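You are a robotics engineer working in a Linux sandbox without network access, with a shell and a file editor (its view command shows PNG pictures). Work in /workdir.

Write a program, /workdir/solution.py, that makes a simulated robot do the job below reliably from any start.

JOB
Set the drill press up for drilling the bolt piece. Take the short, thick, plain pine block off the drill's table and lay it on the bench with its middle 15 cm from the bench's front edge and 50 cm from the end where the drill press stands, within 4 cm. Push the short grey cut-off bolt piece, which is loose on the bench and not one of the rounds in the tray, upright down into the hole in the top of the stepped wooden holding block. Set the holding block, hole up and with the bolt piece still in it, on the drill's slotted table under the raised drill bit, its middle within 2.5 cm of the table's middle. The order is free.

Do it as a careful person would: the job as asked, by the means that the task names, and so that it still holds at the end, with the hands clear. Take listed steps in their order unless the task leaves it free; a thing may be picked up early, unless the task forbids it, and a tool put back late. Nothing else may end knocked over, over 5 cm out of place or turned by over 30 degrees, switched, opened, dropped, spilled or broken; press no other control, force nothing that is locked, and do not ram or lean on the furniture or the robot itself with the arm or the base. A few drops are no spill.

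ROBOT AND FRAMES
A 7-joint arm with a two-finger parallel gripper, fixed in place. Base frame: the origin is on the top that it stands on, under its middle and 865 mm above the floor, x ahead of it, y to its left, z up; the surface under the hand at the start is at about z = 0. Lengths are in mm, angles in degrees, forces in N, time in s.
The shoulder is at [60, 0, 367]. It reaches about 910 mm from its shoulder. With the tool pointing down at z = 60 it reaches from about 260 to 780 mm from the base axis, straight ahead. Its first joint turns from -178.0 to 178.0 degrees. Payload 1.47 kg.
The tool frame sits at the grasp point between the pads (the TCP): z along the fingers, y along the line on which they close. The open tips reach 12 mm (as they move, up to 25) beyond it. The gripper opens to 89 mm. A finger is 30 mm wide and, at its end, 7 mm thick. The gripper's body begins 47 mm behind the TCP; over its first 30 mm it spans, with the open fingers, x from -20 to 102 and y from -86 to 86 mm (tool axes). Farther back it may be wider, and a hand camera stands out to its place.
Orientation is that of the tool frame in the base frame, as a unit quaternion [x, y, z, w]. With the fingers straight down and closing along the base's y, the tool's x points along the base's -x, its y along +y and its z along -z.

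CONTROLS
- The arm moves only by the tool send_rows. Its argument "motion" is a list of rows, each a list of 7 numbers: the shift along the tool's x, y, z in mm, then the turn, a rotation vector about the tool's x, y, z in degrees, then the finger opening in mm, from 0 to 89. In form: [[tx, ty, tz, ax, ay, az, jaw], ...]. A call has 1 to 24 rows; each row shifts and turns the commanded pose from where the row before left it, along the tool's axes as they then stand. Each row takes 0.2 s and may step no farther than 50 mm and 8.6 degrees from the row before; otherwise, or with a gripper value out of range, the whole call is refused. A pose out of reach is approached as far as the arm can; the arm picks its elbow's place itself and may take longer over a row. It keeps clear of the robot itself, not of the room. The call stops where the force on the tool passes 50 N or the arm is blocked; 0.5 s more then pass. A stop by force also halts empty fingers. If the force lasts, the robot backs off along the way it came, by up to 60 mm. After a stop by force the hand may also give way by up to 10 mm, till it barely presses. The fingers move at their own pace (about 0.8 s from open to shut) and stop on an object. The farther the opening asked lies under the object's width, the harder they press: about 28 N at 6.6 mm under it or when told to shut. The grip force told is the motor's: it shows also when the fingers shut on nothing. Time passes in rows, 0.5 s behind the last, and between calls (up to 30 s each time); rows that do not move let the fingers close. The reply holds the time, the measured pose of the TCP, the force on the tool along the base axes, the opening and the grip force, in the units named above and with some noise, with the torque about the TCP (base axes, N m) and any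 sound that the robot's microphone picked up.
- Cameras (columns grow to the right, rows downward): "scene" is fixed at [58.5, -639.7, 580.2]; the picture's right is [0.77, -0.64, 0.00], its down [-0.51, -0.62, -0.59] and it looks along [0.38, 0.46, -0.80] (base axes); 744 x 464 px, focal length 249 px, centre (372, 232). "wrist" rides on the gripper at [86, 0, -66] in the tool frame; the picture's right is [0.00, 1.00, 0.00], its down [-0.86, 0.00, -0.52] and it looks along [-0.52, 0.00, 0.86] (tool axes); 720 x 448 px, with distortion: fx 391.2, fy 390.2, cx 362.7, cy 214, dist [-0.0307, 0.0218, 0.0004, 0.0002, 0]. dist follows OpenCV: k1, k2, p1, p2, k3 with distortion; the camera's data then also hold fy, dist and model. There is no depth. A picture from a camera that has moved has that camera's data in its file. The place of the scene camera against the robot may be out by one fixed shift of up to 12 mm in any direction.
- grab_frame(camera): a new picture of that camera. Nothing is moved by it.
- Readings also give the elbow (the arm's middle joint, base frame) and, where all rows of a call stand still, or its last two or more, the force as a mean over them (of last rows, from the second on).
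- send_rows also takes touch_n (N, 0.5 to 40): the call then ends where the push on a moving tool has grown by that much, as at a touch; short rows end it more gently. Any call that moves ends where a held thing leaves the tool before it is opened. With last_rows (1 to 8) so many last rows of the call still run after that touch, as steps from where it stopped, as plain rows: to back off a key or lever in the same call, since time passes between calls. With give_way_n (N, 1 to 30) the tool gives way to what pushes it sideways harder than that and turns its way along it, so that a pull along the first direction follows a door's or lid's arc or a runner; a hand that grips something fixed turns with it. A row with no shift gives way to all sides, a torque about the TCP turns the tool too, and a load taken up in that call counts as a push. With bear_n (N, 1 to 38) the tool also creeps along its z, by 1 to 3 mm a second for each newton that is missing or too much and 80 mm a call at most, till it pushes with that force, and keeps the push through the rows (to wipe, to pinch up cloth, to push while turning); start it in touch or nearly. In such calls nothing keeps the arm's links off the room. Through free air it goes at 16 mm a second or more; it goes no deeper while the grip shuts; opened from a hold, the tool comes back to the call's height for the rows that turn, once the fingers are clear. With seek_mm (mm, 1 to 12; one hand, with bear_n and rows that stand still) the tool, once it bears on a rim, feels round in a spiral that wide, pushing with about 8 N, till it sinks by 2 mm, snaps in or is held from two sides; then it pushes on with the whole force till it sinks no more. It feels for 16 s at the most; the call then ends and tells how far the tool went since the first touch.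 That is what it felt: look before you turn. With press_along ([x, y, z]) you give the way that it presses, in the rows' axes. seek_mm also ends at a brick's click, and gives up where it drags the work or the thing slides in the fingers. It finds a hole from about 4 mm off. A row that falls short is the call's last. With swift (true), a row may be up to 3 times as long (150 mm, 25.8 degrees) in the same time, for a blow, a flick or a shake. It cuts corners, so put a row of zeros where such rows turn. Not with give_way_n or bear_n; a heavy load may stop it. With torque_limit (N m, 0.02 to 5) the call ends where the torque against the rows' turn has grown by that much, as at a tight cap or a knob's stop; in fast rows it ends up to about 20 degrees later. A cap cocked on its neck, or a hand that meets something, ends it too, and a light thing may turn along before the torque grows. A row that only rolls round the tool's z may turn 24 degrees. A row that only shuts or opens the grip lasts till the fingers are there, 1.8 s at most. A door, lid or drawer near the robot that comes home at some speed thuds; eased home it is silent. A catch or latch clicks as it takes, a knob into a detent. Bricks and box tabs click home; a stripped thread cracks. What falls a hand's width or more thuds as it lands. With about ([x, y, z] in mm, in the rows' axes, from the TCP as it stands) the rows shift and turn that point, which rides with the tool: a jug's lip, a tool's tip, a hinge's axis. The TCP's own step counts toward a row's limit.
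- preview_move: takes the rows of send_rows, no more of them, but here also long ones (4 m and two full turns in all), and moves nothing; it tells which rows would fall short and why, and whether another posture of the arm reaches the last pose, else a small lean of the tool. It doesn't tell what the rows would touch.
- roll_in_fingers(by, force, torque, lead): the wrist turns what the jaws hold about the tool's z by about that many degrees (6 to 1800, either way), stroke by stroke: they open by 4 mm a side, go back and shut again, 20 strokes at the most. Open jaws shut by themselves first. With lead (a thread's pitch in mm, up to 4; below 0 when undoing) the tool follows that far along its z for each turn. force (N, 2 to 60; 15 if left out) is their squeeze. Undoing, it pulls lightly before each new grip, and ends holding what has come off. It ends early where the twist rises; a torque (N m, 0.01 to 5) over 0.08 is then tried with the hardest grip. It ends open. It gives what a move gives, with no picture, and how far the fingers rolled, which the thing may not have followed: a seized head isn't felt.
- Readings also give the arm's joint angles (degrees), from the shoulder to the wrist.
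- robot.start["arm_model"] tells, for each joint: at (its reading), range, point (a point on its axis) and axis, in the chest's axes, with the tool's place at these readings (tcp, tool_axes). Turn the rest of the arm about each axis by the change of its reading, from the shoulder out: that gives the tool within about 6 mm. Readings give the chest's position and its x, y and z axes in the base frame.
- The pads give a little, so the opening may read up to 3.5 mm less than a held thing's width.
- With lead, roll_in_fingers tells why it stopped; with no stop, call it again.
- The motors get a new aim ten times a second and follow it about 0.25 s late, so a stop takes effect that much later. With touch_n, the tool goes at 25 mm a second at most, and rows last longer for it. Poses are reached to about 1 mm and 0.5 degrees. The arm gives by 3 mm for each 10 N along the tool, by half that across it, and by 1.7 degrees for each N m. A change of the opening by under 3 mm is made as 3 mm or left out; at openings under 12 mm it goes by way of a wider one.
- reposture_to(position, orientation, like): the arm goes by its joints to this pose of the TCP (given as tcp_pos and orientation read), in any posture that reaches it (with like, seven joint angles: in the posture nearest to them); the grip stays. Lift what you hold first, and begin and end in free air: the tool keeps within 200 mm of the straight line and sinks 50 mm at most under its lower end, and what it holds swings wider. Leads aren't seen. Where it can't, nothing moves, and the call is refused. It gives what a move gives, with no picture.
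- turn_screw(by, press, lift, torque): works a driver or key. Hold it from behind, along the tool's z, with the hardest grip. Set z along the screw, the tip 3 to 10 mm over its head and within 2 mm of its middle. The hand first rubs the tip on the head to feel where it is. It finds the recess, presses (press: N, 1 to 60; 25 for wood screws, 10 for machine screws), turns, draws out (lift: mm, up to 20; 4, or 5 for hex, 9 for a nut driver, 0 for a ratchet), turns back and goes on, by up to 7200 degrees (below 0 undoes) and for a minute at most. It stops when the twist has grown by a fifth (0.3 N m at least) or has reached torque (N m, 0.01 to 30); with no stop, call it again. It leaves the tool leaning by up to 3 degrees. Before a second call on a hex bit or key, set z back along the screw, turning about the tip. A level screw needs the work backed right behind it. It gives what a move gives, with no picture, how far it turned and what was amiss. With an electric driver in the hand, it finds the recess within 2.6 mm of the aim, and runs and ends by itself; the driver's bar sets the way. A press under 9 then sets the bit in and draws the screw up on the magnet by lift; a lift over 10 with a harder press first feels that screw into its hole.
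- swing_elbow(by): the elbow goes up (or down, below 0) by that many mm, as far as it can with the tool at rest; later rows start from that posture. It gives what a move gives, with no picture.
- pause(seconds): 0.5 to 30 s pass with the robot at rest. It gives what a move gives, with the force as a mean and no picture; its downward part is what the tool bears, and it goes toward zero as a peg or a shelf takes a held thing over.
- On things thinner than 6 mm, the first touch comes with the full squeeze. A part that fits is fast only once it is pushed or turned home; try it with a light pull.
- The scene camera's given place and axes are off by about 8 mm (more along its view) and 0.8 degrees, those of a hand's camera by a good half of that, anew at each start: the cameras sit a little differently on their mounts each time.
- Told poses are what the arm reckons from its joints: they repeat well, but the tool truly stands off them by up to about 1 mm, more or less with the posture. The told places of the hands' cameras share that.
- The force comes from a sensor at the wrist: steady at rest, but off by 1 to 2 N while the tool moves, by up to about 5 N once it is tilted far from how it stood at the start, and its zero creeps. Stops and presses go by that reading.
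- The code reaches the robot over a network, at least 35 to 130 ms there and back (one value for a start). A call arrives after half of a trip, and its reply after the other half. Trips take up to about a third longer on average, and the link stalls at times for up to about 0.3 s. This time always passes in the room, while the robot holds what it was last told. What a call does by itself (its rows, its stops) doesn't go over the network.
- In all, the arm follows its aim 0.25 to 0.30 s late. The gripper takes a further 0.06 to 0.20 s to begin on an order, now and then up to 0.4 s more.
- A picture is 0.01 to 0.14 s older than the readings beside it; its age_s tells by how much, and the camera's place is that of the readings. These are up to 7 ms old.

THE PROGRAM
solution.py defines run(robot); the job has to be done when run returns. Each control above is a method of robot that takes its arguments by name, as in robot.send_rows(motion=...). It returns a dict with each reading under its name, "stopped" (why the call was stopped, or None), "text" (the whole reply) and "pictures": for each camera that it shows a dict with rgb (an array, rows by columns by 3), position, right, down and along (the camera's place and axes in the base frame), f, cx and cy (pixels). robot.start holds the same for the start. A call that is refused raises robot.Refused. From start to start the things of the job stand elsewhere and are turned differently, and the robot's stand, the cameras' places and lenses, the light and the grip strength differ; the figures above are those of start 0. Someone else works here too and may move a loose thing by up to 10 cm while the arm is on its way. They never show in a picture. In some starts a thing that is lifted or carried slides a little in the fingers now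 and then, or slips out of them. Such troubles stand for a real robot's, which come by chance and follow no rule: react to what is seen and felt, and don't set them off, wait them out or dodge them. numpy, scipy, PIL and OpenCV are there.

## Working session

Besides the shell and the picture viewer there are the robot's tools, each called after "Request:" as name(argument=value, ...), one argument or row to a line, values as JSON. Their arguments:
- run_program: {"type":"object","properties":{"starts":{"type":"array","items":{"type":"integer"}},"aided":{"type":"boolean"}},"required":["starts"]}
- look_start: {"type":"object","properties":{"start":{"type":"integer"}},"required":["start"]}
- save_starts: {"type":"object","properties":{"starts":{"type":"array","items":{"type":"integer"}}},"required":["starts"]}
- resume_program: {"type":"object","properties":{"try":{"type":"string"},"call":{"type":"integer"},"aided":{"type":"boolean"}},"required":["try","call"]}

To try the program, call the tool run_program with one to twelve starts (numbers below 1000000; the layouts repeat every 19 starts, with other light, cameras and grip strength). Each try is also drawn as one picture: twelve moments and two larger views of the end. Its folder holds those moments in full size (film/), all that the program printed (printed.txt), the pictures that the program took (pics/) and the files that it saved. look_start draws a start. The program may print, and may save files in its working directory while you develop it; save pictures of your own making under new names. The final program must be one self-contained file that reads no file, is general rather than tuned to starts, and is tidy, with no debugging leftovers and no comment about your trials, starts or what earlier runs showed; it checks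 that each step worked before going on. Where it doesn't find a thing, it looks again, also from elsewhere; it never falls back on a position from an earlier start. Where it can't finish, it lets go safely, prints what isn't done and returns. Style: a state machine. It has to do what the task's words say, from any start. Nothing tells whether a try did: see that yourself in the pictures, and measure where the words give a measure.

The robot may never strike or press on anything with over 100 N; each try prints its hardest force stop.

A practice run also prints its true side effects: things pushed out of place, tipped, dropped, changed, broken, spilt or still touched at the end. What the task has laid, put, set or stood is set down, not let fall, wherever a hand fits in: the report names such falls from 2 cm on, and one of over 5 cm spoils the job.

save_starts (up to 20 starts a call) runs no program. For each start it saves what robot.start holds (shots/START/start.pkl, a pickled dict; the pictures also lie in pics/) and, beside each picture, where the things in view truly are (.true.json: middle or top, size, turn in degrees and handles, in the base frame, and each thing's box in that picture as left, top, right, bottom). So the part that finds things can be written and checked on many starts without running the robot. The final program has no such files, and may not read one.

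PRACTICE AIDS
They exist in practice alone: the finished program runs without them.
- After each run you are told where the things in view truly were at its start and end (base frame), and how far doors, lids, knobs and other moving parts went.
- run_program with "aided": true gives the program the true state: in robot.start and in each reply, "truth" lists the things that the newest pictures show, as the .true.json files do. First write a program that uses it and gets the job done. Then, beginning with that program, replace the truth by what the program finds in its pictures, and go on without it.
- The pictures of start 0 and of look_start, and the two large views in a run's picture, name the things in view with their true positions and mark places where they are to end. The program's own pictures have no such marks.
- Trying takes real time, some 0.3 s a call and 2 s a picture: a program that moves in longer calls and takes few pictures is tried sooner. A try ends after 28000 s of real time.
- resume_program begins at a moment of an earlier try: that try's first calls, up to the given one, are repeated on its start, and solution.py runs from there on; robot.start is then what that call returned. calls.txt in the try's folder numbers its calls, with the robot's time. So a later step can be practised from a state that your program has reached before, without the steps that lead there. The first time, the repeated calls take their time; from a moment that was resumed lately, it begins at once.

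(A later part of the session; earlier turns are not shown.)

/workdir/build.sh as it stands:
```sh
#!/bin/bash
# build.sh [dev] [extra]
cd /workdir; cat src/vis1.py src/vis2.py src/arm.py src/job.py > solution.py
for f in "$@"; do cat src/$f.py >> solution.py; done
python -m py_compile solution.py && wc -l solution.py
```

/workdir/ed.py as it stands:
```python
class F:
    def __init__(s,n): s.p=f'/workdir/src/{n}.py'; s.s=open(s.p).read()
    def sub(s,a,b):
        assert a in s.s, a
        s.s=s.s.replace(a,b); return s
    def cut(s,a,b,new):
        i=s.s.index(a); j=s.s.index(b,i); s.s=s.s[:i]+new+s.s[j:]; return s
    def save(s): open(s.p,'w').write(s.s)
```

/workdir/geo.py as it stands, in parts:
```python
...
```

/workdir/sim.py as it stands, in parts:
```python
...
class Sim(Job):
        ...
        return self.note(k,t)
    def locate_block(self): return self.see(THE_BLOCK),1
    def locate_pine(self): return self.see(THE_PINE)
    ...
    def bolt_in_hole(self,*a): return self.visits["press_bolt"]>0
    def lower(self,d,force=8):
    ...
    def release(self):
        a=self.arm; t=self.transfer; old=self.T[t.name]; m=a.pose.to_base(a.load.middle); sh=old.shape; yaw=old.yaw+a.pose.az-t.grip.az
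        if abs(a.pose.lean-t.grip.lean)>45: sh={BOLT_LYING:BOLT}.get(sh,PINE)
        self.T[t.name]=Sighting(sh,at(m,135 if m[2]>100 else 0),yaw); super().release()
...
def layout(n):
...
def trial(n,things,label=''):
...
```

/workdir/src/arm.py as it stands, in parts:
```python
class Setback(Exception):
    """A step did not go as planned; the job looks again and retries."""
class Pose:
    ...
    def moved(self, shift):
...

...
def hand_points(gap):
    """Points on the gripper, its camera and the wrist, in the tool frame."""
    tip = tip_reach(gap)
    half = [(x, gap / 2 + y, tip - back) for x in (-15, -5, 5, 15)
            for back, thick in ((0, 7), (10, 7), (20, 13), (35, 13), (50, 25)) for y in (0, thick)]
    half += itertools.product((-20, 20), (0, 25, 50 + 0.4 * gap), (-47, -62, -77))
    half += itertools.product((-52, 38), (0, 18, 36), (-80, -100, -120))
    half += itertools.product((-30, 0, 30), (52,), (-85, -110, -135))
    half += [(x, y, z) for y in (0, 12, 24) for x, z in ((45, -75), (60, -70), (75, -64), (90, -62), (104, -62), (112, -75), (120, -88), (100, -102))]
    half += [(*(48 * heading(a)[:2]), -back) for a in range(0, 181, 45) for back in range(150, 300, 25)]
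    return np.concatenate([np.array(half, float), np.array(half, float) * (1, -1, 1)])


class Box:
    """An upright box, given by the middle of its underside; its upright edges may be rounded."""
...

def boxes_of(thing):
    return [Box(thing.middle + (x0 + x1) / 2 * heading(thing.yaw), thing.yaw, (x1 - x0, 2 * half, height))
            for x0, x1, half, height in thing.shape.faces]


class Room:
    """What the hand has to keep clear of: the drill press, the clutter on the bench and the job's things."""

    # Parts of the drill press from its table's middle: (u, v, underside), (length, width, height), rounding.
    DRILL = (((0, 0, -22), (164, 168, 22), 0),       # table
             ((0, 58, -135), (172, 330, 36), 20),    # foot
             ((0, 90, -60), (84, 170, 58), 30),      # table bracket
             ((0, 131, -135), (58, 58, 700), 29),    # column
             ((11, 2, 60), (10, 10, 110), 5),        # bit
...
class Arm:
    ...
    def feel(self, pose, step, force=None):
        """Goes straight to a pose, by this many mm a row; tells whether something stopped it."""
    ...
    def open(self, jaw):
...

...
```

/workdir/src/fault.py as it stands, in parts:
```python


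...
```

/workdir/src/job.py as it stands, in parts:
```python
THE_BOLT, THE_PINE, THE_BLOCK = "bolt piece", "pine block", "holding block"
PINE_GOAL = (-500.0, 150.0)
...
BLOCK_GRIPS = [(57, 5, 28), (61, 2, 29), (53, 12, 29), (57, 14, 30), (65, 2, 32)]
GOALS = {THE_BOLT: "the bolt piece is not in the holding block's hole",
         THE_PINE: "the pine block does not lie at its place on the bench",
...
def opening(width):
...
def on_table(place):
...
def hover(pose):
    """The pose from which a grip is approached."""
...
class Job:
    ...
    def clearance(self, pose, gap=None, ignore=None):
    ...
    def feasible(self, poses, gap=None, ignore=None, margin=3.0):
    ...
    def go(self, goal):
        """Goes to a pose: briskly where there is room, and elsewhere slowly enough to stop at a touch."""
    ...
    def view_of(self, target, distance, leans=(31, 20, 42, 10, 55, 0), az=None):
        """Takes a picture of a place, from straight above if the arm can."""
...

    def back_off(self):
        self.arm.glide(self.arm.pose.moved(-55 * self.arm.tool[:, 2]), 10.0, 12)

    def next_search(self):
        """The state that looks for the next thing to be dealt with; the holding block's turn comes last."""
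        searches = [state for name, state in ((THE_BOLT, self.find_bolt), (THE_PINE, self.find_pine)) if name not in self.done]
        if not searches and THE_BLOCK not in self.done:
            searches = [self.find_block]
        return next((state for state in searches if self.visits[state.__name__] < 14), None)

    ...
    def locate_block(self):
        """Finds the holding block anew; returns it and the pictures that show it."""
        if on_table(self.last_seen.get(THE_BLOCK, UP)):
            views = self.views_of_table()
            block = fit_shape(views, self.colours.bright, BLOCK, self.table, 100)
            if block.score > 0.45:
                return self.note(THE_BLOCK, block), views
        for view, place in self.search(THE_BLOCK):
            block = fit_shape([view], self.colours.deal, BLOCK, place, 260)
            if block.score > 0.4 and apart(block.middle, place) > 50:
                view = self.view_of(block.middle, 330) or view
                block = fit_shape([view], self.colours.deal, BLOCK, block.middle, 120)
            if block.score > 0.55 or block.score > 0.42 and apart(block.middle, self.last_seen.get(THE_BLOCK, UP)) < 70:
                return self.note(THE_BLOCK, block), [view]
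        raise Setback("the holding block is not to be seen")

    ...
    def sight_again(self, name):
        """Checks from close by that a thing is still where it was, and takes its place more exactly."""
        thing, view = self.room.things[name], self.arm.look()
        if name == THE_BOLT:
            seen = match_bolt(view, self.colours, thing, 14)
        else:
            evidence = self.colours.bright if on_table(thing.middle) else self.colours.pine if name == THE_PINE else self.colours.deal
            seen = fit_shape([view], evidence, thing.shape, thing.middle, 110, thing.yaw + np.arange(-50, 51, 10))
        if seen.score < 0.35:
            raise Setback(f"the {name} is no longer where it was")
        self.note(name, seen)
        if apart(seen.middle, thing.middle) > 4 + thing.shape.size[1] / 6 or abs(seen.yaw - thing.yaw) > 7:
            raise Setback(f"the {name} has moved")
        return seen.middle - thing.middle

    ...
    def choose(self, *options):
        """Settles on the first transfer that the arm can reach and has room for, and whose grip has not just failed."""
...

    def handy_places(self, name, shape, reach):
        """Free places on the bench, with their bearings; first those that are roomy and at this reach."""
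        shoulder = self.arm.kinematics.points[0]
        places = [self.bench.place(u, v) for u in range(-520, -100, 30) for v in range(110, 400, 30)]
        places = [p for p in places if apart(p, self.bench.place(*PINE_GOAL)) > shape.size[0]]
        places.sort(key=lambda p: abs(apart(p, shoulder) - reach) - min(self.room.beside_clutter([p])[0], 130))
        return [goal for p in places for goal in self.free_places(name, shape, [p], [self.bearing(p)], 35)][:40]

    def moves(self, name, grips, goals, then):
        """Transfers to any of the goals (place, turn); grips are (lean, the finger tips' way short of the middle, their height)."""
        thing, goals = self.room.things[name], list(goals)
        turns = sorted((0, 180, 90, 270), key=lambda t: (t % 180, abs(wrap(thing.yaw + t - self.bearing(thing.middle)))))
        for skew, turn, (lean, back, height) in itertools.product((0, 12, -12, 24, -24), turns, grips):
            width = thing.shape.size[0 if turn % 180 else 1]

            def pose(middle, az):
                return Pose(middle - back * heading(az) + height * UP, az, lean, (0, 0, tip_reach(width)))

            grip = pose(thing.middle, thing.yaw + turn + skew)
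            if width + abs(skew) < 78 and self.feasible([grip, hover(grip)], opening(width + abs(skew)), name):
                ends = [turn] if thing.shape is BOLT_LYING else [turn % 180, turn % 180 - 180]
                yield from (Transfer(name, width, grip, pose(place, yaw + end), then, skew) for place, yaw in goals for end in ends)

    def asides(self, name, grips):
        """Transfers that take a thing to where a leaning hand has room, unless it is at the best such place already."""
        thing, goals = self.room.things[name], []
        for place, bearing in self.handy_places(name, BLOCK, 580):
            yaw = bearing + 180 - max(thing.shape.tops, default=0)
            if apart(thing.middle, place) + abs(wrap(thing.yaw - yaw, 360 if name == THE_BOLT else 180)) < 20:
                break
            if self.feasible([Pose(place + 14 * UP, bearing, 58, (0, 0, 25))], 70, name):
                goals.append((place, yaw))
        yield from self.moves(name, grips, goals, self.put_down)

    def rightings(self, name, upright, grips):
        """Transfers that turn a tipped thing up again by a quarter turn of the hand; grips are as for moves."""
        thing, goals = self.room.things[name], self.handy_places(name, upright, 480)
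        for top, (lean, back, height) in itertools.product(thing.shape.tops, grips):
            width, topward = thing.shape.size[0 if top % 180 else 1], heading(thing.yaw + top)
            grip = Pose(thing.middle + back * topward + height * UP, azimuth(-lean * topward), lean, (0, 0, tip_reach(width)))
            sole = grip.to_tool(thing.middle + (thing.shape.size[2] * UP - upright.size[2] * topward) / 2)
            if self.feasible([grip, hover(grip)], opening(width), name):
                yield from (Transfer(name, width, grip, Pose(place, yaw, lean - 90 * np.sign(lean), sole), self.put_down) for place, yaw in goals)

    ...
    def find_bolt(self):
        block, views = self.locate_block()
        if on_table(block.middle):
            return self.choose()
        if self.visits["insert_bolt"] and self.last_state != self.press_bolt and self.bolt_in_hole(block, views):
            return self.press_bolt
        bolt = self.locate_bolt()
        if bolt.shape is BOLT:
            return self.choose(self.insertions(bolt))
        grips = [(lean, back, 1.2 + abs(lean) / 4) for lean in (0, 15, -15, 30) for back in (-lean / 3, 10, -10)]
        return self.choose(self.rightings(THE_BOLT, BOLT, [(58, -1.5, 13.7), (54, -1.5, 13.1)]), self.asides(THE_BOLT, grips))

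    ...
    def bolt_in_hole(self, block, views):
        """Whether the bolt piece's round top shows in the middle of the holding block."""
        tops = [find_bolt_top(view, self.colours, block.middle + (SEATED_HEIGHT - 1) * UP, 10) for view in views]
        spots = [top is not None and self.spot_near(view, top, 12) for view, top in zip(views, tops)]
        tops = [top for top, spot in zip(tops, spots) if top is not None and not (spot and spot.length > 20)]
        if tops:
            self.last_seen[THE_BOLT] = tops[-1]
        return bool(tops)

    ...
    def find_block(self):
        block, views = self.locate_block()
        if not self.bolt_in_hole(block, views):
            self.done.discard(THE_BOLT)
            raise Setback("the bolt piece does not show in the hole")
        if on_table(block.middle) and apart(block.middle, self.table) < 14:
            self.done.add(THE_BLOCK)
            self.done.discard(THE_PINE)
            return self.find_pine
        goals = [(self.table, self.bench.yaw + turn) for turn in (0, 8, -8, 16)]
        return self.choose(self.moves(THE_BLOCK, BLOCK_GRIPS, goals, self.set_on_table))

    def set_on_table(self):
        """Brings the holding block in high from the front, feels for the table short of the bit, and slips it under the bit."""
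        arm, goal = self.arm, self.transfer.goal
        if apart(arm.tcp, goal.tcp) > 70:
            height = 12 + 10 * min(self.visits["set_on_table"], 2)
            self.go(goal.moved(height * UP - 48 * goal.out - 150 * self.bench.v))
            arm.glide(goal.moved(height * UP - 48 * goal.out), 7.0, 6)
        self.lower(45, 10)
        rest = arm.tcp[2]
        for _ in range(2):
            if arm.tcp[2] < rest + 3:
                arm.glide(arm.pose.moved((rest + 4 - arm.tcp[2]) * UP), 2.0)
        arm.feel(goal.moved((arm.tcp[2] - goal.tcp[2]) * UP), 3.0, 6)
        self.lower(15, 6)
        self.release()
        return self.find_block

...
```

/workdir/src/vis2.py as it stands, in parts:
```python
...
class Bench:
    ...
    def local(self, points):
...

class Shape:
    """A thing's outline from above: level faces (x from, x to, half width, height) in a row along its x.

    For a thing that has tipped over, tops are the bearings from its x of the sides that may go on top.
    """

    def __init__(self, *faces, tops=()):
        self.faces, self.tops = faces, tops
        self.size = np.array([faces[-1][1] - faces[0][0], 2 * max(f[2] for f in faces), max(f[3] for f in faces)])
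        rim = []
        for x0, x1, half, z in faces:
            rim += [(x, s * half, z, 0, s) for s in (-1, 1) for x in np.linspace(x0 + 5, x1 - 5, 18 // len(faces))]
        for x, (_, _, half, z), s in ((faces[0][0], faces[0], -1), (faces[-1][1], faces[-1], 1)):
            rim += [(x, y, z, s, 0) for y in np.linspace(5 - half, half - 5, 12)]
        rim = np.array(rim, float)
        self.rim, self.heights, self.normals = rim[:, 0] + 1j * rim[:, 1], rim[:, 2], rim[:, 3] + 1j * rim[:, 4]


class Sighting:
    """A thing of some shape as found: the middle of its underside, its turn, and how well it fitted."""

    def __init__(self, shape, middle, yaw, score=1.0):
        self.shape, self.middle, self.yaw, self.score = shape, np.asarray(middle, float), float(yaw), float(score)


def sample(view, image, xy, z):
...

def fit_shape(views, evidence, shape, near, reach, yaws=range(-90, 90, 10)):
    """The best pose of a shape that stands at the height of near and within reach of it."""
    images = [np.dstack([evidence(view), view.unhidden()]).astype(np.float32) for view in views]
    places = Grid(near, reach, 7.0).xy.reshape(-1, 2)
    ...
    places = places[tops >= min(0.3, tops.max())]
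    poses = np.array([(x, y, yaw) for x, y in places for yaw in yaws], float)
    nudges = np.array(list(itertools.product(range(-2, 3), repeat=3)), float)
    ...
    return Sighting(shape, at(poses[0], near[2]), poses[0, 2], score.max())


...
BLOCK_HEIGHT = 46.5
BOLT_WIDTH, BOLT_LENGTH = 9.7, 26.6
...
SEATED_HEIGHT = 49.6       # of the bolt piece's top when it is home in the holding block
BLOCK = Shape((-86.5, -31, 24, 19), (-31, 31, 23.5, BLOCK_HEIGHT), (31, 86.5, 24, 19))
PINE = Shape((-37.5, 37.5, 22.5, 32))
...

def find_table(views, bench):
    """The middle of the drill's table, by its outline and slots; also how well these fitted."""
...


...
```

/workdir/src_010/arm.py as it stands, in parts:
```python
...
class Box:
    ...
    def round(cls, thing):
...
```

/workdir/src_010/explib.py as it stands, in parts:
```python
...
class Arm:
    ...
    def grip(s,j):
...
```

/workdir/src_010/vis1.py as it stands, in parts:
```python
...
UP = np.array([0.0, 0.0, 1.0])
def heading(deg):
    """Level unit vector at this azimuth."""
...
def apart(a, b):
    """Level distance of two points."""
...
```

```bash
cd /workdir; grep -B22 -A5 -m1 "met something" runs/012_start7/trace.txt | sed 's/cut \[.*//' | cut -c1-200; echo; grep -B7 -m1 "no longer" runs/012_start6/trace.txt | cut -c1-130;  grep -h "note\|!!" runs/012_start6/trace.txt runs/012_start16/trace.txt | grep -v "holding" | sed 's/ \+/ /g; s/note//; s/piece//; s/block//' | cut -c1-60 | paste - - - | column -t -s$'\t'
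```

```text
170 repo 0  t216 [-281.8  220.6  123.6] az-12 l5 F [ 0.4  0.  -0.4] g 45.2 27.7 [-45  24   3 124   3  28 -33] 
171 repo 0  t217 [-295.4  122.7   93.9] az-1 l-13 F [ 0.  -0.5 -0.7] g 45.2 27.3 [-39  33 -11 113  -6  43 -44] 
172 send 1  t219 [-295.3  123.4   93.6] az-1 l-13 F [-0.1 -0.2  0. ] g 88.8 0.0 [-39  33 -11 113  -6  43 -44] 
!! put_down: the pine block slipped out of the fingers
== recover
== find_pine
174 repo 0  t222 [-347.6  117.1  229.3] az-54 l31 F [ 0.2 -0.5 -1.4] g 88.8 0.1 [-52  -6  -3 157  -1  -2   1] 
176 PIC  pin [-284.4  125.1   38. ] y179 t90 
   note pine block [-283.9  127.4    0. ] y-91.4 s0.96 [45. 32. 75.]
== pick_up
177 send 1  t224 [-347.3  117.4  228.8] az-54 l31 F [ 0.1 -0.1 -0.8] g 66.8 0.0 [-52  -6  -3 157  -1  -2   1] 
178 repo 0  t228 [-343.8  120.   220.5] az-70 l34 F [ 0.1 -0.5 -1.4] g 66.8 0.1 [-56  -3  -4 148 -82   6  90] 
179 repo 0  t229 [-340.7  123.1  212.7] az-86 l37 F [-0.1 -0.9 -1.9] g 66.8 0.2 [-52  -1   0 146 -83  20 111] 
180 repo 0  t230 [-333.9  128.8  196.8] az-118 l44 F [ 0.6 -1.1 -2.1] g 66.8 0.1 [-10  11 -28 135 -61  45 130] 
181 repo 0  t232 [-326.6  134.3  180.3] az-149 l51 F [ 0.1 -1.7 -1.8] g 66.8 0.0 [-13  31 -22 112 -36  69 138] 
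182 repo 0  t233 [-319.9  140.4  164.4] az178 l57 F [ 0.1 -1.2 -0.2] g 66.8 0.0 [-20  53 -23  79 -15  97 144] 
183 repo 0  t234 [-270.3  139.5  119.8] az178 l57 F [ 0.5 -1.1 -1.2] g 66.8 0.0 [-25  70 -22  54 -13 103 142] 
184 send 3 {'touch_n': 12} t236 [-270.6  141.    94.7] az178 l57 F [-0.2 -1.1 -0.8] g 66.8 0.0 [-26  74 -22  52 -12 102 143] 
186 PIC  pin [-284.4  125.1   38. ] y179 t90 spl [-196.7  204.3   23. ] y-45 t0
   note pine block [-284.6  126.7    0. ] y-91.4 s0.83 [45. 32. 75.]
187 send 1  t238 [-271.2  140.3   94.8] az179 l57 F [ 0.7 -1.3 -0.9] g 66.8 0.1 [-25  73 -22  54 -12 102 142] 
188 send 10 {'touch_n': 8} t241 [-269.6  139.2   51. ] az178 l57 F [ 0.5 -1.5 -0.2] g 66.8 0.0 [-27  80 -22  46 -11 102 144] stopped in row 10: the force on the tool changed by as much as was ask
!! pick_up: the hand met something on its way
== recover
189 send 6 {'touch_n': 12} t243 [-254.8  154.4   66.2] az179 l57 F [-0.2 -1.3 -0.4] g 66.8 0.1 [-30  90 -24  24  -9 113 141] 
!! recover: the hand fell short of its place
== recover
190 send 6 {'touch_n': 12} t244 [-254.8  156.1   67.8] az179 l57 F [-0.2 -1.4 -0.9] g 66.8 0.1 [-30  91 -24  23  -8 114 141] 

107 PIC  pin [-80.1 427.  151. ] y-45 t0 cut [-189.   260.1    5. ] y-130 t90 spl [-310.6  154.1   23. ] y-45 t0
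   note bolt piece [-188.2  260.8    0. ] y141.4 s1.00 [26.6 10.   9.7]
== pick_up
108 send 1  t146 [-183.6  261.6  111.2] az-39 l5 F [-0.1 -0.4  0.8] g 32.4 0.0 [-39  60  -1  63   0  52   0] 
109 repo 0  t148 [-196.   259.9   92. ] az-39 l32 F [-1.9  1.   1.9] g 32.4 0.0 [-39  50   0  99   1   0  -1] 
110 repo 0  t150 [-208.5  258.1   71.9] az-39 l58 F [-2.6  2.1  2.3] g 32.4 0.0 [-41  62   2 105  -1 -46  -2] 
112 PIC  pin [-80.1 427.  151. ] y-45 t0 cut [-208.   207.1    5. ] y-129 t90 spl [-310.6  154.1   23. ] y-45 t0
!! pick_up: the bolt piece is no longer where it wasbash: column: command not found
```

```bash
cd /workdir && for s in 6 16; do grep -h "note\|!!\|== p[ur]\|== ins" runs/012_start$s/trace.txt | grep -v "note holding" | sed 's/ \+/ /g; s/note//; s/piece//; s/block//' | cut -c1-56 | tr '\n' '|'; echo; echo; done
```

```text
  bolt  [-236.1 467.1 0. ] y0.0 s1.00 [10. 10. 26.6]|  bolt  [-234.3 468.7 0. ] y0.0 s1.00 [10. 10. 26.6]|  bolt  [-235.1 469.3 0. ] y0.0 s0.89 [10. 10. 26.6]|  bolt  [-234. 468.7 0. ] y0.0 s0.73 [10. 10. 26.6]|== insert_bolt|!! insert_bolt: the bolt  slipped out of the fingers|  bolt  [-204.8 241.3 0. ] y-154.8 s1.00 [26.6 10. 9.7]|  bolt  [-205.4 240.8 0. ] y-154.8 s0.62 [26.6 10. 9.7]|  bolt  [-206. 239.3 0. ] y-154.8 s0.53 [26.6 10. 9.7]|== put_down|  bolt  [-188.2 260.8 0. ] y141.4 s1.00 [26.6 10. 9.7]|!! pick_up: the bolt  is no longer where it was|  bolt  [-207.1 207.2 0. ] y140.5 s1.00 [26.6 10. 9.7]|  bolt  [-208.6 206.5 0. ] y140.5 s0.79 [26.6 10. 9.7]|  bolt  [-207.8 206.8 0. ] y140.5 s0.75 [26.6 10. 9.7]|== put_down|  bolt  [-189.2 261.7 0. ] y141.5 s1.00 [26.6 10. 9.7]|!! find_bolt: there is no room for a grip|  bolt  [-189.4 261.7 0. ] y142.8 s1.00 [26.6 10. 9.7]|  bolt  [-189.1 261.4 0. ] y142.8 s0.78 [26.6 10. 9.7]|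  bolt  [-188.3 262. 0. ] y142.8 s0.72 [26.6 10. 9.7]|== put_down|  bolt  [-460.3 110.6 0. ] y0.0 s1.00 [10. 10. 26.6]|  bolt  [-459.8 110.1 0. ] y0.0 s0.83 [10. 10. 26.6]|  bolt  [-460.8 110.2 0. ] y0.0 s0.73 [10. 10. 26.6]|== insert_bolt|== press_bolt|  pine  [-78.6 428.6 135. ] y-45.0 s0.94 [75. 45. 32.]|  pine  [-78.6 427.2 135. ] y-44.6 s1.00 [75. 45. 32.]|  pine  [-79.7 427.5 135. ] y-45.2 s0.76 [75. 45. 32.]|== put_down|!! put_down: the pine  slipped out of the fingers|  pine  [-225.8 240.4 0. ] y-66.6 s0.89 [45. 32. 75.]|  pine  [-225.8 241.2 0. ] y-66.8 s0.91 [45. 32. 75.]|  pine  [-225.4 242.2 0. ] y-66.2 s0.92 [45. 32. 75.]|== put_down|  pine  [-458.9 229.8 0. ] y-40.0 s0.97 [75. 45. 32.]|  pine  [-458.2 229.1 0. ] y-40.0 s0.94 [75. 45. 32.]|  pine  [-458.2 229.6 0. ] y-39.2 s0.89 [75. 45. 32.]|== put_down|  pine  [-498.3 149.1 0. ] y44.8 s0.96 [75. 45. 32.]|  pine  [-498.6 148.9 0. ] y44.6 s0.97 [75. 45. 32.]|!! The drill press is set up.|

  bolt  [-364.8 185.2 0. ] y0.0 s1.00 [10. 10. 26.6]|  bolt  [-363.3 186.4 0. ] y0.0 s1.00 [10. 10. 26.6]|  bolt  [-363.7 185.8 0. ] y0.0 s0.85 [10. 10. 26.6]|  bolt  [-364.3 186. 0. ] y0.0 s0.69 [10. 10. 26.6]|== insert_bolt|!! insert_bolt: the bolt  slipped out of the fingers|  bolt  [-232.6 231. 0. ] y-95.8 s1.00 [26.6 10. 9.7]|  bolt  [-232.8 228.8 0. ] y-95.8 s0.74 [26.6 10. 9.7]|  bolt  [-232.4 228.8 0. ] y-95.8 s0.74 [26.6 10. 9.7]|== put_down|  bolt  [-306.7 200.1 0. ] y-179.9 s1.00 [26.6 10. 9.7]|  bolt  [-306.9 199.7 0. ] y-179.9 s0.84 [26.6 10. 9.7]|  bolt  [-306.5 200.1 0. ] y-179.9 s0.78 [26.6 10. 9.7]|!! pick_up: the bolt  slipped out of the fingers|  bolt  [-311.3 200.5 0. ] y-178.1 s1.00 [26.6 10. 9.7]|  bolt  [-311.7 200.3 0. ] y-178.1 s0.83 [26.6 10. 9.7]|  bolt  [-311.3 200.5 0. ] y-178.1 s0.80 [26.6 10.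 9.7]|== put_down|  bolt  [-432.6 200.2 0. ] y0.0 s1.00 [10. 10. 26.6]|  bolt  [-432.6 200. 0. ] y0.0 s0.86 [10. 10. 26.6]|  bolt  [-433.4 200. 0. ] y0.0 s0.71 [10. 10. 26.6]|== insert_bolt|== press_bolt|  pine  [-77.5 432. 135. ] y0.0 s0.93 [75. 45. 32.]|  pine  [-77.9 431.6 135. ] y0.0 s0.99 [75. 45. 32.]|  pine  [-78.3 431.2 135. ] y1.2 s0.87 [75. 45. 32.]|== put_down|!! put_down: the pine  slipped out of the fingers|  pine  [-330. 225.7 0. ] y23.6 s0.96 [45. 32. 75.]|  pine  [-330.4 224.7 0. ] y23.4 s0.93 [45. 32. 75.]|  pine  [-330. 225.1 0. ] y21.6 s0.90 [45. 32. 75.]|== put_down|  pine  [-430.7 201.4 0. ] y-0.8 s0.96 [75. 45. 32.]|  pine  [-430.7 201. 0. ] y-0.2 s0.94 [75. 45. 32.]|  pine  [-430.3 201.4 0. ] y-0.6 s0.87 [75. 45. 32.]|== put_down|!! put_down: the pine  slipped out of the fingers|  pine  [-471.7 163.9 0. ] y46.0 s0.97 [75. 45. 32.]|  pine  [-471.3 163.9 0. ] y46.0 s0.94 [75. 45. 32.]|  pine  [-473.7 161.5 0. ] y46.0 s0.95 [75. 45. 32.]|== put_down|  pine  [-500.8 151.2 0. ] y-90.8 s0.96 [75. 45. 32.]|!! pick_up: the holding  slipped out of the fingers|  pine  [-500.4 151.2 0. ] y-90.4 s0.96 [75. 45. 32.]|!! The drill press is set up.|
```

```bash
cd /workdir && cp -r src src_012 && python - <<'E'
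from ed import F
v=F('vis2')
v.cut("class Shape:","class Sighting",'''class Shape:
    """A thing's outline from above: level faces (x from, x to, y from, y to, height) in a row along its x.

    For a thing that has tipped over, tops are the bearings from its x of the sides that may go on top.
    """

    def __init__(self, *faces, tops=()):
        self.faces, self.tops = faces, tops
        self.size = np.max(faces, axis=0)[[1, 3, 4]] * (2, 2, 1)
        self.period = 360 if len(tops) == 1 else 180
        rim = []
        for x0, x1, y0, y1, z in faces:
            rim += [(x, y, z, 0, side) for y, side in ((y0, -1), (y1, 1)) for x in np.linspace(x0 + 5, x1 - 5, 18 // len(faces))]
        for (_, _, y0, y1, z), side in ((faces[0], -1), (faces[-1], 1)):
            rim += [(side * self.size[0] / 2, y, z, side, 0) for y in np.linspace(y0 + 5, y1 - 5, int((y1 - y0) / 4) + 1)]
        rim = np.array(rim, float)
        self.rim, self.heights, self.normals = rim[:, 0] + 1j * rim[:, 1], rim[:, 2], rim[:, 3] + 1j * rim[:, 4]

    def width(self, turn):
        """The width of its middle between the fingers of a hand that faces this bearing from its x."""
        x0, x1, y0, y1, _ = self.faces[len(self.faces) // 2]
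        return x1 - x0 if turn % 180 else y1 - y0


''')
v.cut("BLOCK = Shape","def find_table",'''BLOCK = Shape((-86.5, -31, -24, 24, 19), (-31, 31, -23.5, 23.5, BLOCK_HEIGHT), (31, 86.5, -24, 24, 19))
BLOCK_ON_SIDE = Shape((-86.5, -31, -23, -4, 48), (-31, 31, -23, 23, 48), (31, 86.5, -23, -4, 48), tops=(90,))
PINE = Shape((-37.5, 37.5, -22.5, 22.5, 32))
PINE_ON_EDGE = Shape((-37.5, 37.5, -16, 16, 45), tops=(90, 270))
PINE_ON_END = Shape((-22.5, 22.5, -16, 16, 75), tops=(90, 270))
BOLT = Shape((-5, 5, -5, 5, BOLT_LENGTH))
BOLT_LYING = Shape((-BOLT_LENGTH / 2, BOLT_LENGTH / 2, -5, 5, BOLT_WIDTH), tops=(0,))


''')
v.sub("near, reach, yaws=range(-90, 90, 10)):","near, reach, yaw=None):").sub('''and within reach of it."""
    images''','''and within reach of it, and roughly at yaw if given."""
    yaws = np.arange(0, shape.period, 10) - 90 if yaw is None else yaw + np.arange(-50, 51, 10)
    images''').sub("[(x, y, yaw) for x, y in places for yaw in yaws]","[(x, y, turn) for x, y in places for turn in yaws]")
v.save()
a=F('arm')
a.cut("def boxes_of","class Room",'''def boxes_of(thing):
    x, y = heading(thing.yaw), heading(thing.yaw + 90)
    return [Box(thing.middle + ((x0 + x1) * x + (y0 + y1) * y) / 2, thing.yaw, (x1 - x0, y1 - y0, height))
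            for x0, x1, y0, y1, height in thing.shape.faces]


''')
a.sub("itertools.product((-52, 38), (0, 18, 36), (-80, -100, -120))","itertools.product((-57, 38), (0, 20, 40), (-77, -100, -123))")
a.save()
j=F('job')
j.sub("110, thing.yaw + np.arange(-50, 51, 10))","110, thing.yaw)")
j.sub("thing.shape.size[0 if turn % 180 else 1]","thing.shape.width(turn)").sub("thing.shape.size[0 if top % 180 else 1]","thing.shape.width(top)")
j.sub("360 if name == THE_BOLT else 180","thing.shape.period")
j.sub("ends = [turn] if thing.shape is BOLT_LYING else [turn % 180, turn % 180 - 180]","ends = range(turn % thing.shape.period, 360, thing.shape.period)")
j.sub("if width + abs(skew) < 78 and self.feasible([grip, hover(grip)], opening(width + abs(skew)), name):","if width + abs(skew) < 78 and self.feasible([grip, hover(grip)], opening(width + abs(skew))):")
j.cut("    def back_off","    def next_search",'''    def back_off(self):
        """Takes the empty hand out from among things, if that gives it more room."""
        pose = self.arm.pose
        if self.clearance(pose) < min(40, self.clearance(hover(pose))):
            self.arm.feel(hover(pose), 10.0, 12)

''')
j.cut("            block = fit_shape([view], self.colours.deal, BLOCK, place, 260)","            if block.score > 0.55 or",'''            block = self.fit_block(view, place, 260)
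            if block.score > 0.4 and apart(block.middle, place) > 50:
                view = self.view_of(block.middle, 330) or view
                block = self.fit_block(view, block.middle, 120)
''')
j.sub('''    def locate_block(self):''','''    def fit_block(self, view, near, reach):
        upright, tipped = (fit_shape([view], self.colours.deal, shape, near, reach) for shape in (BLOCK, BLOCK_ON_SIDE))
        return tipped if tipped.score > max(upright.score + 0.1, 0.68) else upright

    def locate_block(self):''')
j.sub('''        if on_table(block.middle):
            return self.choose()
''','''        if on_table(block.middle) or block.shape is not BLOCK:
            return self.choose(self.rightings(THE_BLOCK, BLOCK, BLOCK_RIGHTINGS))
''')
j.sub('''        if not self.bolt_in_hole(block, views):
            self.done.discard(THE_BOLT)
            raise Setback("the bolt piece does not show in the hole")''','''        if not self.bolt_in_hole(block, views):
            self.done.discard(THE_BOLT)
            raise Setback("the bolt piece does not show upright in the hole")''')
j.sub("BLOCK, 10) for view in views]","BLOCK, 10) for view in views]") if 0 else None
j.sub("(SEATED_HEIGHT - 1) * UP, 10) for view in views]","(SEATED_HEIGHT - 1) * UP, 10) for view in views if block.shape is BLOCK]")
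j.sub("GOALS = {","BLOCK_RIGHTINGS = [(57, 8, 24), (-33, 8, 24)]\nGOALS = {")
j.cut('''        """Brings the holding block in''',"        self.lower(45, 10)",'''        """Feels for the table short of the bit, then slips the holding block under the bit."""
        arm, goal = self.arm, self.transfer.goal
        if apart(arm.tcp, goal.tcp) > 70:
            self.go(goal.moved((24 + 6 * self.transfer.setbacks) * UP - 60 * goal.out))
''')
j.sub("self.lower(45, 10)","self.lower(50, 10)")
j.save()
E
python - <<'E'
s=open('sim.py').read(); s=s.replace("{BOLT_LYING:BOLT}","{BOLT_LYING:BOLT,BLOCK_ON_SIDE:BLOCK}"); open('sim.py','w').write(s)
s=open('fuzz.py').read(); s=s.replace("        pts=Box","        if kind=='side': k,sh,p,y=THE_BLOCK,BLOCK_ON_SIDE,np.array([rng.uniform(-260,-110),rng.uniform(150,320),0]),rng.uniform(-30,30)+180*rng.integers(2)\n        pts=Box"); open('fuzz.py','w').write(s)
E
./build.sh dev; ( (timeout 250 python sim.py | grep -vc "OK.*picks 3"; timeout 300 python fuzz.py pine 2 24) > f1.txt 2>&1 &  (timeout 300 python fuzz.py side 1 14; timeout 240 python fuzz.py lying 2 14) > f2.txt 2>&1; wait); tail -n 12 f1.txt | cut -c1-190; tail -n 14 f2.txt| cut -c1-190
```

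```text
1414 solution.py
0
pine 24 of 24
15 side [173.  46.  48.] [-142.  202.    0.] y-3 FAIL calls 64 picks 2 tilt 2 crept 50 13.4s ['find_bolt: there is no room for a grip']
14 side [173.  46.  48.] [-151.  242.    0.] y167 FAIL calls 63 picks 2 tilt 3 crept 50 15.6s ['find_bolt: there is no room for a grip']
6 side [173.  46.  48.] [-184.  237.    0.] y195 FAIL calls 62 picks 2 tilt 1 crept 50 14.5s ['find_bolt: there is no room for a grip']
16 side [173.  46.  48.] [-140.  183.    0.] y-25 FAIL calls 64 picks 2 tilt 4 crept 50 12.6s ['find_bolt: there is no room for a grip']
side 10 of 14
lying 14 of 14
```

```bash
cd /workdir && python - <<'E'
from ed import F
j=F('job')
j.sub("def handy_places(self, name, shape, reach):","def handy_places(self, name, shape, turn, reach):").sub("[self.bearing(p)], 35)]","[self.bearing(p) + turn], 25)]")
j.sub('"""Free places on the bench, with their bearings; first those that are roomy and at this reach."""','"""Places, with their bearings, that are free for a shape so turned from the bearing; first roomy ones at this reach."""')
j.sub('''        thing, goals = self.room.things[name], []
        for place, bearing in self.handy_places(name, BLOCK, 580):
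            yaw = bearing + 180 - max(thing.shape.tops, default=0)
''','''        thing, goals = self.room.things[name], []
        turn = 180 - max(thing.shape.tops, default=0)
        for place, bearing in self.handy_places(name, thing.shape, turn, 580):
            yaw = bearing + turn
''')
j.sub('''        thing, goals = self.room.things[name], self.handy_places(name, upright, 480)
''','''        thing = self.room.things[name]
        goals = self.handy_places(name, upright, 90 if upright.size[0] == thing.shape.size[0] else 0, 480)
''')
j.sub("*PINE_GOAL)) > shape.size[0]]","*PINE_GOAL)) > 0.7 * shape.size[0]]")
j.save()
E
./build.sh dev; ( (timeout 300 python fuzz.py fallen 2 12; timeout 240 python fuzz.py lying 3 14) > f1.txt 2>&1 &  (timeout 500 python fuzz.py side 1 14) > f2.txt 2>&1; wait); tail -n 12 f1.txt | cut -c1-190; tail -n 14 f2.txt| cut -c1-190
```

```text
1416 solution.py
fallen 12 of 12
0 lying [27. 10. 10.] [-275.  289.    0.] y31 FAIL calls 92 picks 1 tilt 1 crept 50 21.3s ['find_bolt: there is no room for a grip']
2 lying [27. 10. 10.] [-277.  151.    0.] y53 FAIL calls 90 picks 1 tilt 1 crept 50 24.7s ['find_bolt: there is no room for a grip']
12 lying [27. 10. 10.] [-446.  125.    0.] y-10 FAIL calls 207 picks 1 tilt 1 crept 50 22.3s ['find_bolt: there is no room for a grip']
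11 lying [27. 10. 10.] [-214.  334.    0.] y71 FAIL calls 107 picks 1 tilt 1 crept 50 16.4s ['find_bolt: there is no room for a grip']
16 lying [27. 10. 10.] [-346.  217.    0.] y22 FAIL calls 90 picks 1 tilt 1 crept 50 20.1s ['find_bolt: there is no room for a grip']
7 lying [27. 10. 10.] [-224.  162.    0.] y104 FAIL calls 89 picks 1 tilt 1 crept 50 15.1s ['find_bolt: there is no room for a grip']
7 lying [27. 10. 10.] [-271.  254.    0.] y-110 FAIL calls 89 picks 1 tilt 1 crept 50 16.3s ['find_bolt: there is no room for a grip']
4 lying [27. 10. 10.] [-251.  370.    0.] y61 FAIL calls 89 picks 1 tilt 1 crept 50 20.2s ['find_bolt: there is no room for a grip']
lying 6 of 14
15 side [173.  46.  48.] [-142.  202.    0.] y-3 FAIL calls 48 picks 1 tilt 1 crept 50 13.8s ['find_bolt: there is no room for a grip']
13 side [173.  46.  48.] [-115.  238.    0.] y-23 FAIL calls 47 picks 1 tilt 1 crept 50 13.2s ['find_bolt: there is no room for a grip']
16 side [173.  46.  48.] [-140.  183.    0.] y-25 FAIL calls 47 picks 1 tilt 1 crept 50 15.2s ['find_bolt: there is no room for a grip']
side 11 of 14
```

```bash
cd /workdir && cat > dbg.py <<'E'
from sim import *
n=int(sys.argv[1]); T=layout(n); k=eval(sys.argv[2]); T[k]=(eval(sys.argv[3]),np.array(eval(sys.argv[4]),float),float(sys.argv[5]))
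o=Sim.pick_up
def pu(s):
    t=s.transfer; global J; J=s
    if s.visits['pick_up']<6: sys.stdout.write(f'{t.name} w{t.width} yaw{s.T[t.name].yaw:.0f} skew{t.skew} {s.bench.local(t.grip.tcp)} {t.grip.az:.0f} {t.grip.lean} -> {t.goal and (s.bench.local(t.goal.tcp),round(t.goal.az),t.goal.lean)}\n')
    return o(s)
pu.__name__='pick_up'; Sim.pick_up=pu
trial(n,T); t=J.T[k]; print(t.shape.size,J.bench.local(t.middle),t.yaw,J.bearing(t.middle))
E
python dbg.py 16 THE_BOLT BOLT_LYING "[-346,217,0]" 22; python dbg.py 15 THE_BLOCK BLOCK_ON_SIDE "[-142,202,0]" -3
```

```text
pine block w45.0 yaw0 skew0 [-105.  430.  165.] 0 57.0 -> (array([-500.,  175.,   30.]), 270, 57.0)
16  FAIL calls 90 picks 1 tilt 1 crept 50 20.4s ['find_bolt: there is no room for a grip']
[27. 10. 10.] [-346.  217.    0.] 22.0 1.6761791961547294
pine block w45.0 yaw0 skew0 [-105.  430.  165.] 0 57.0 -> (array([-500.,  175.,   30.]), 270, 57.0)
15  FAIL calls 48 picks 1 tilt 1 crept 50 14.6s ['find_bolt: there is no room for a grip']
[173.  46.  48.] [-142.  202.    0.] -3.0 0.14727066786679877
```

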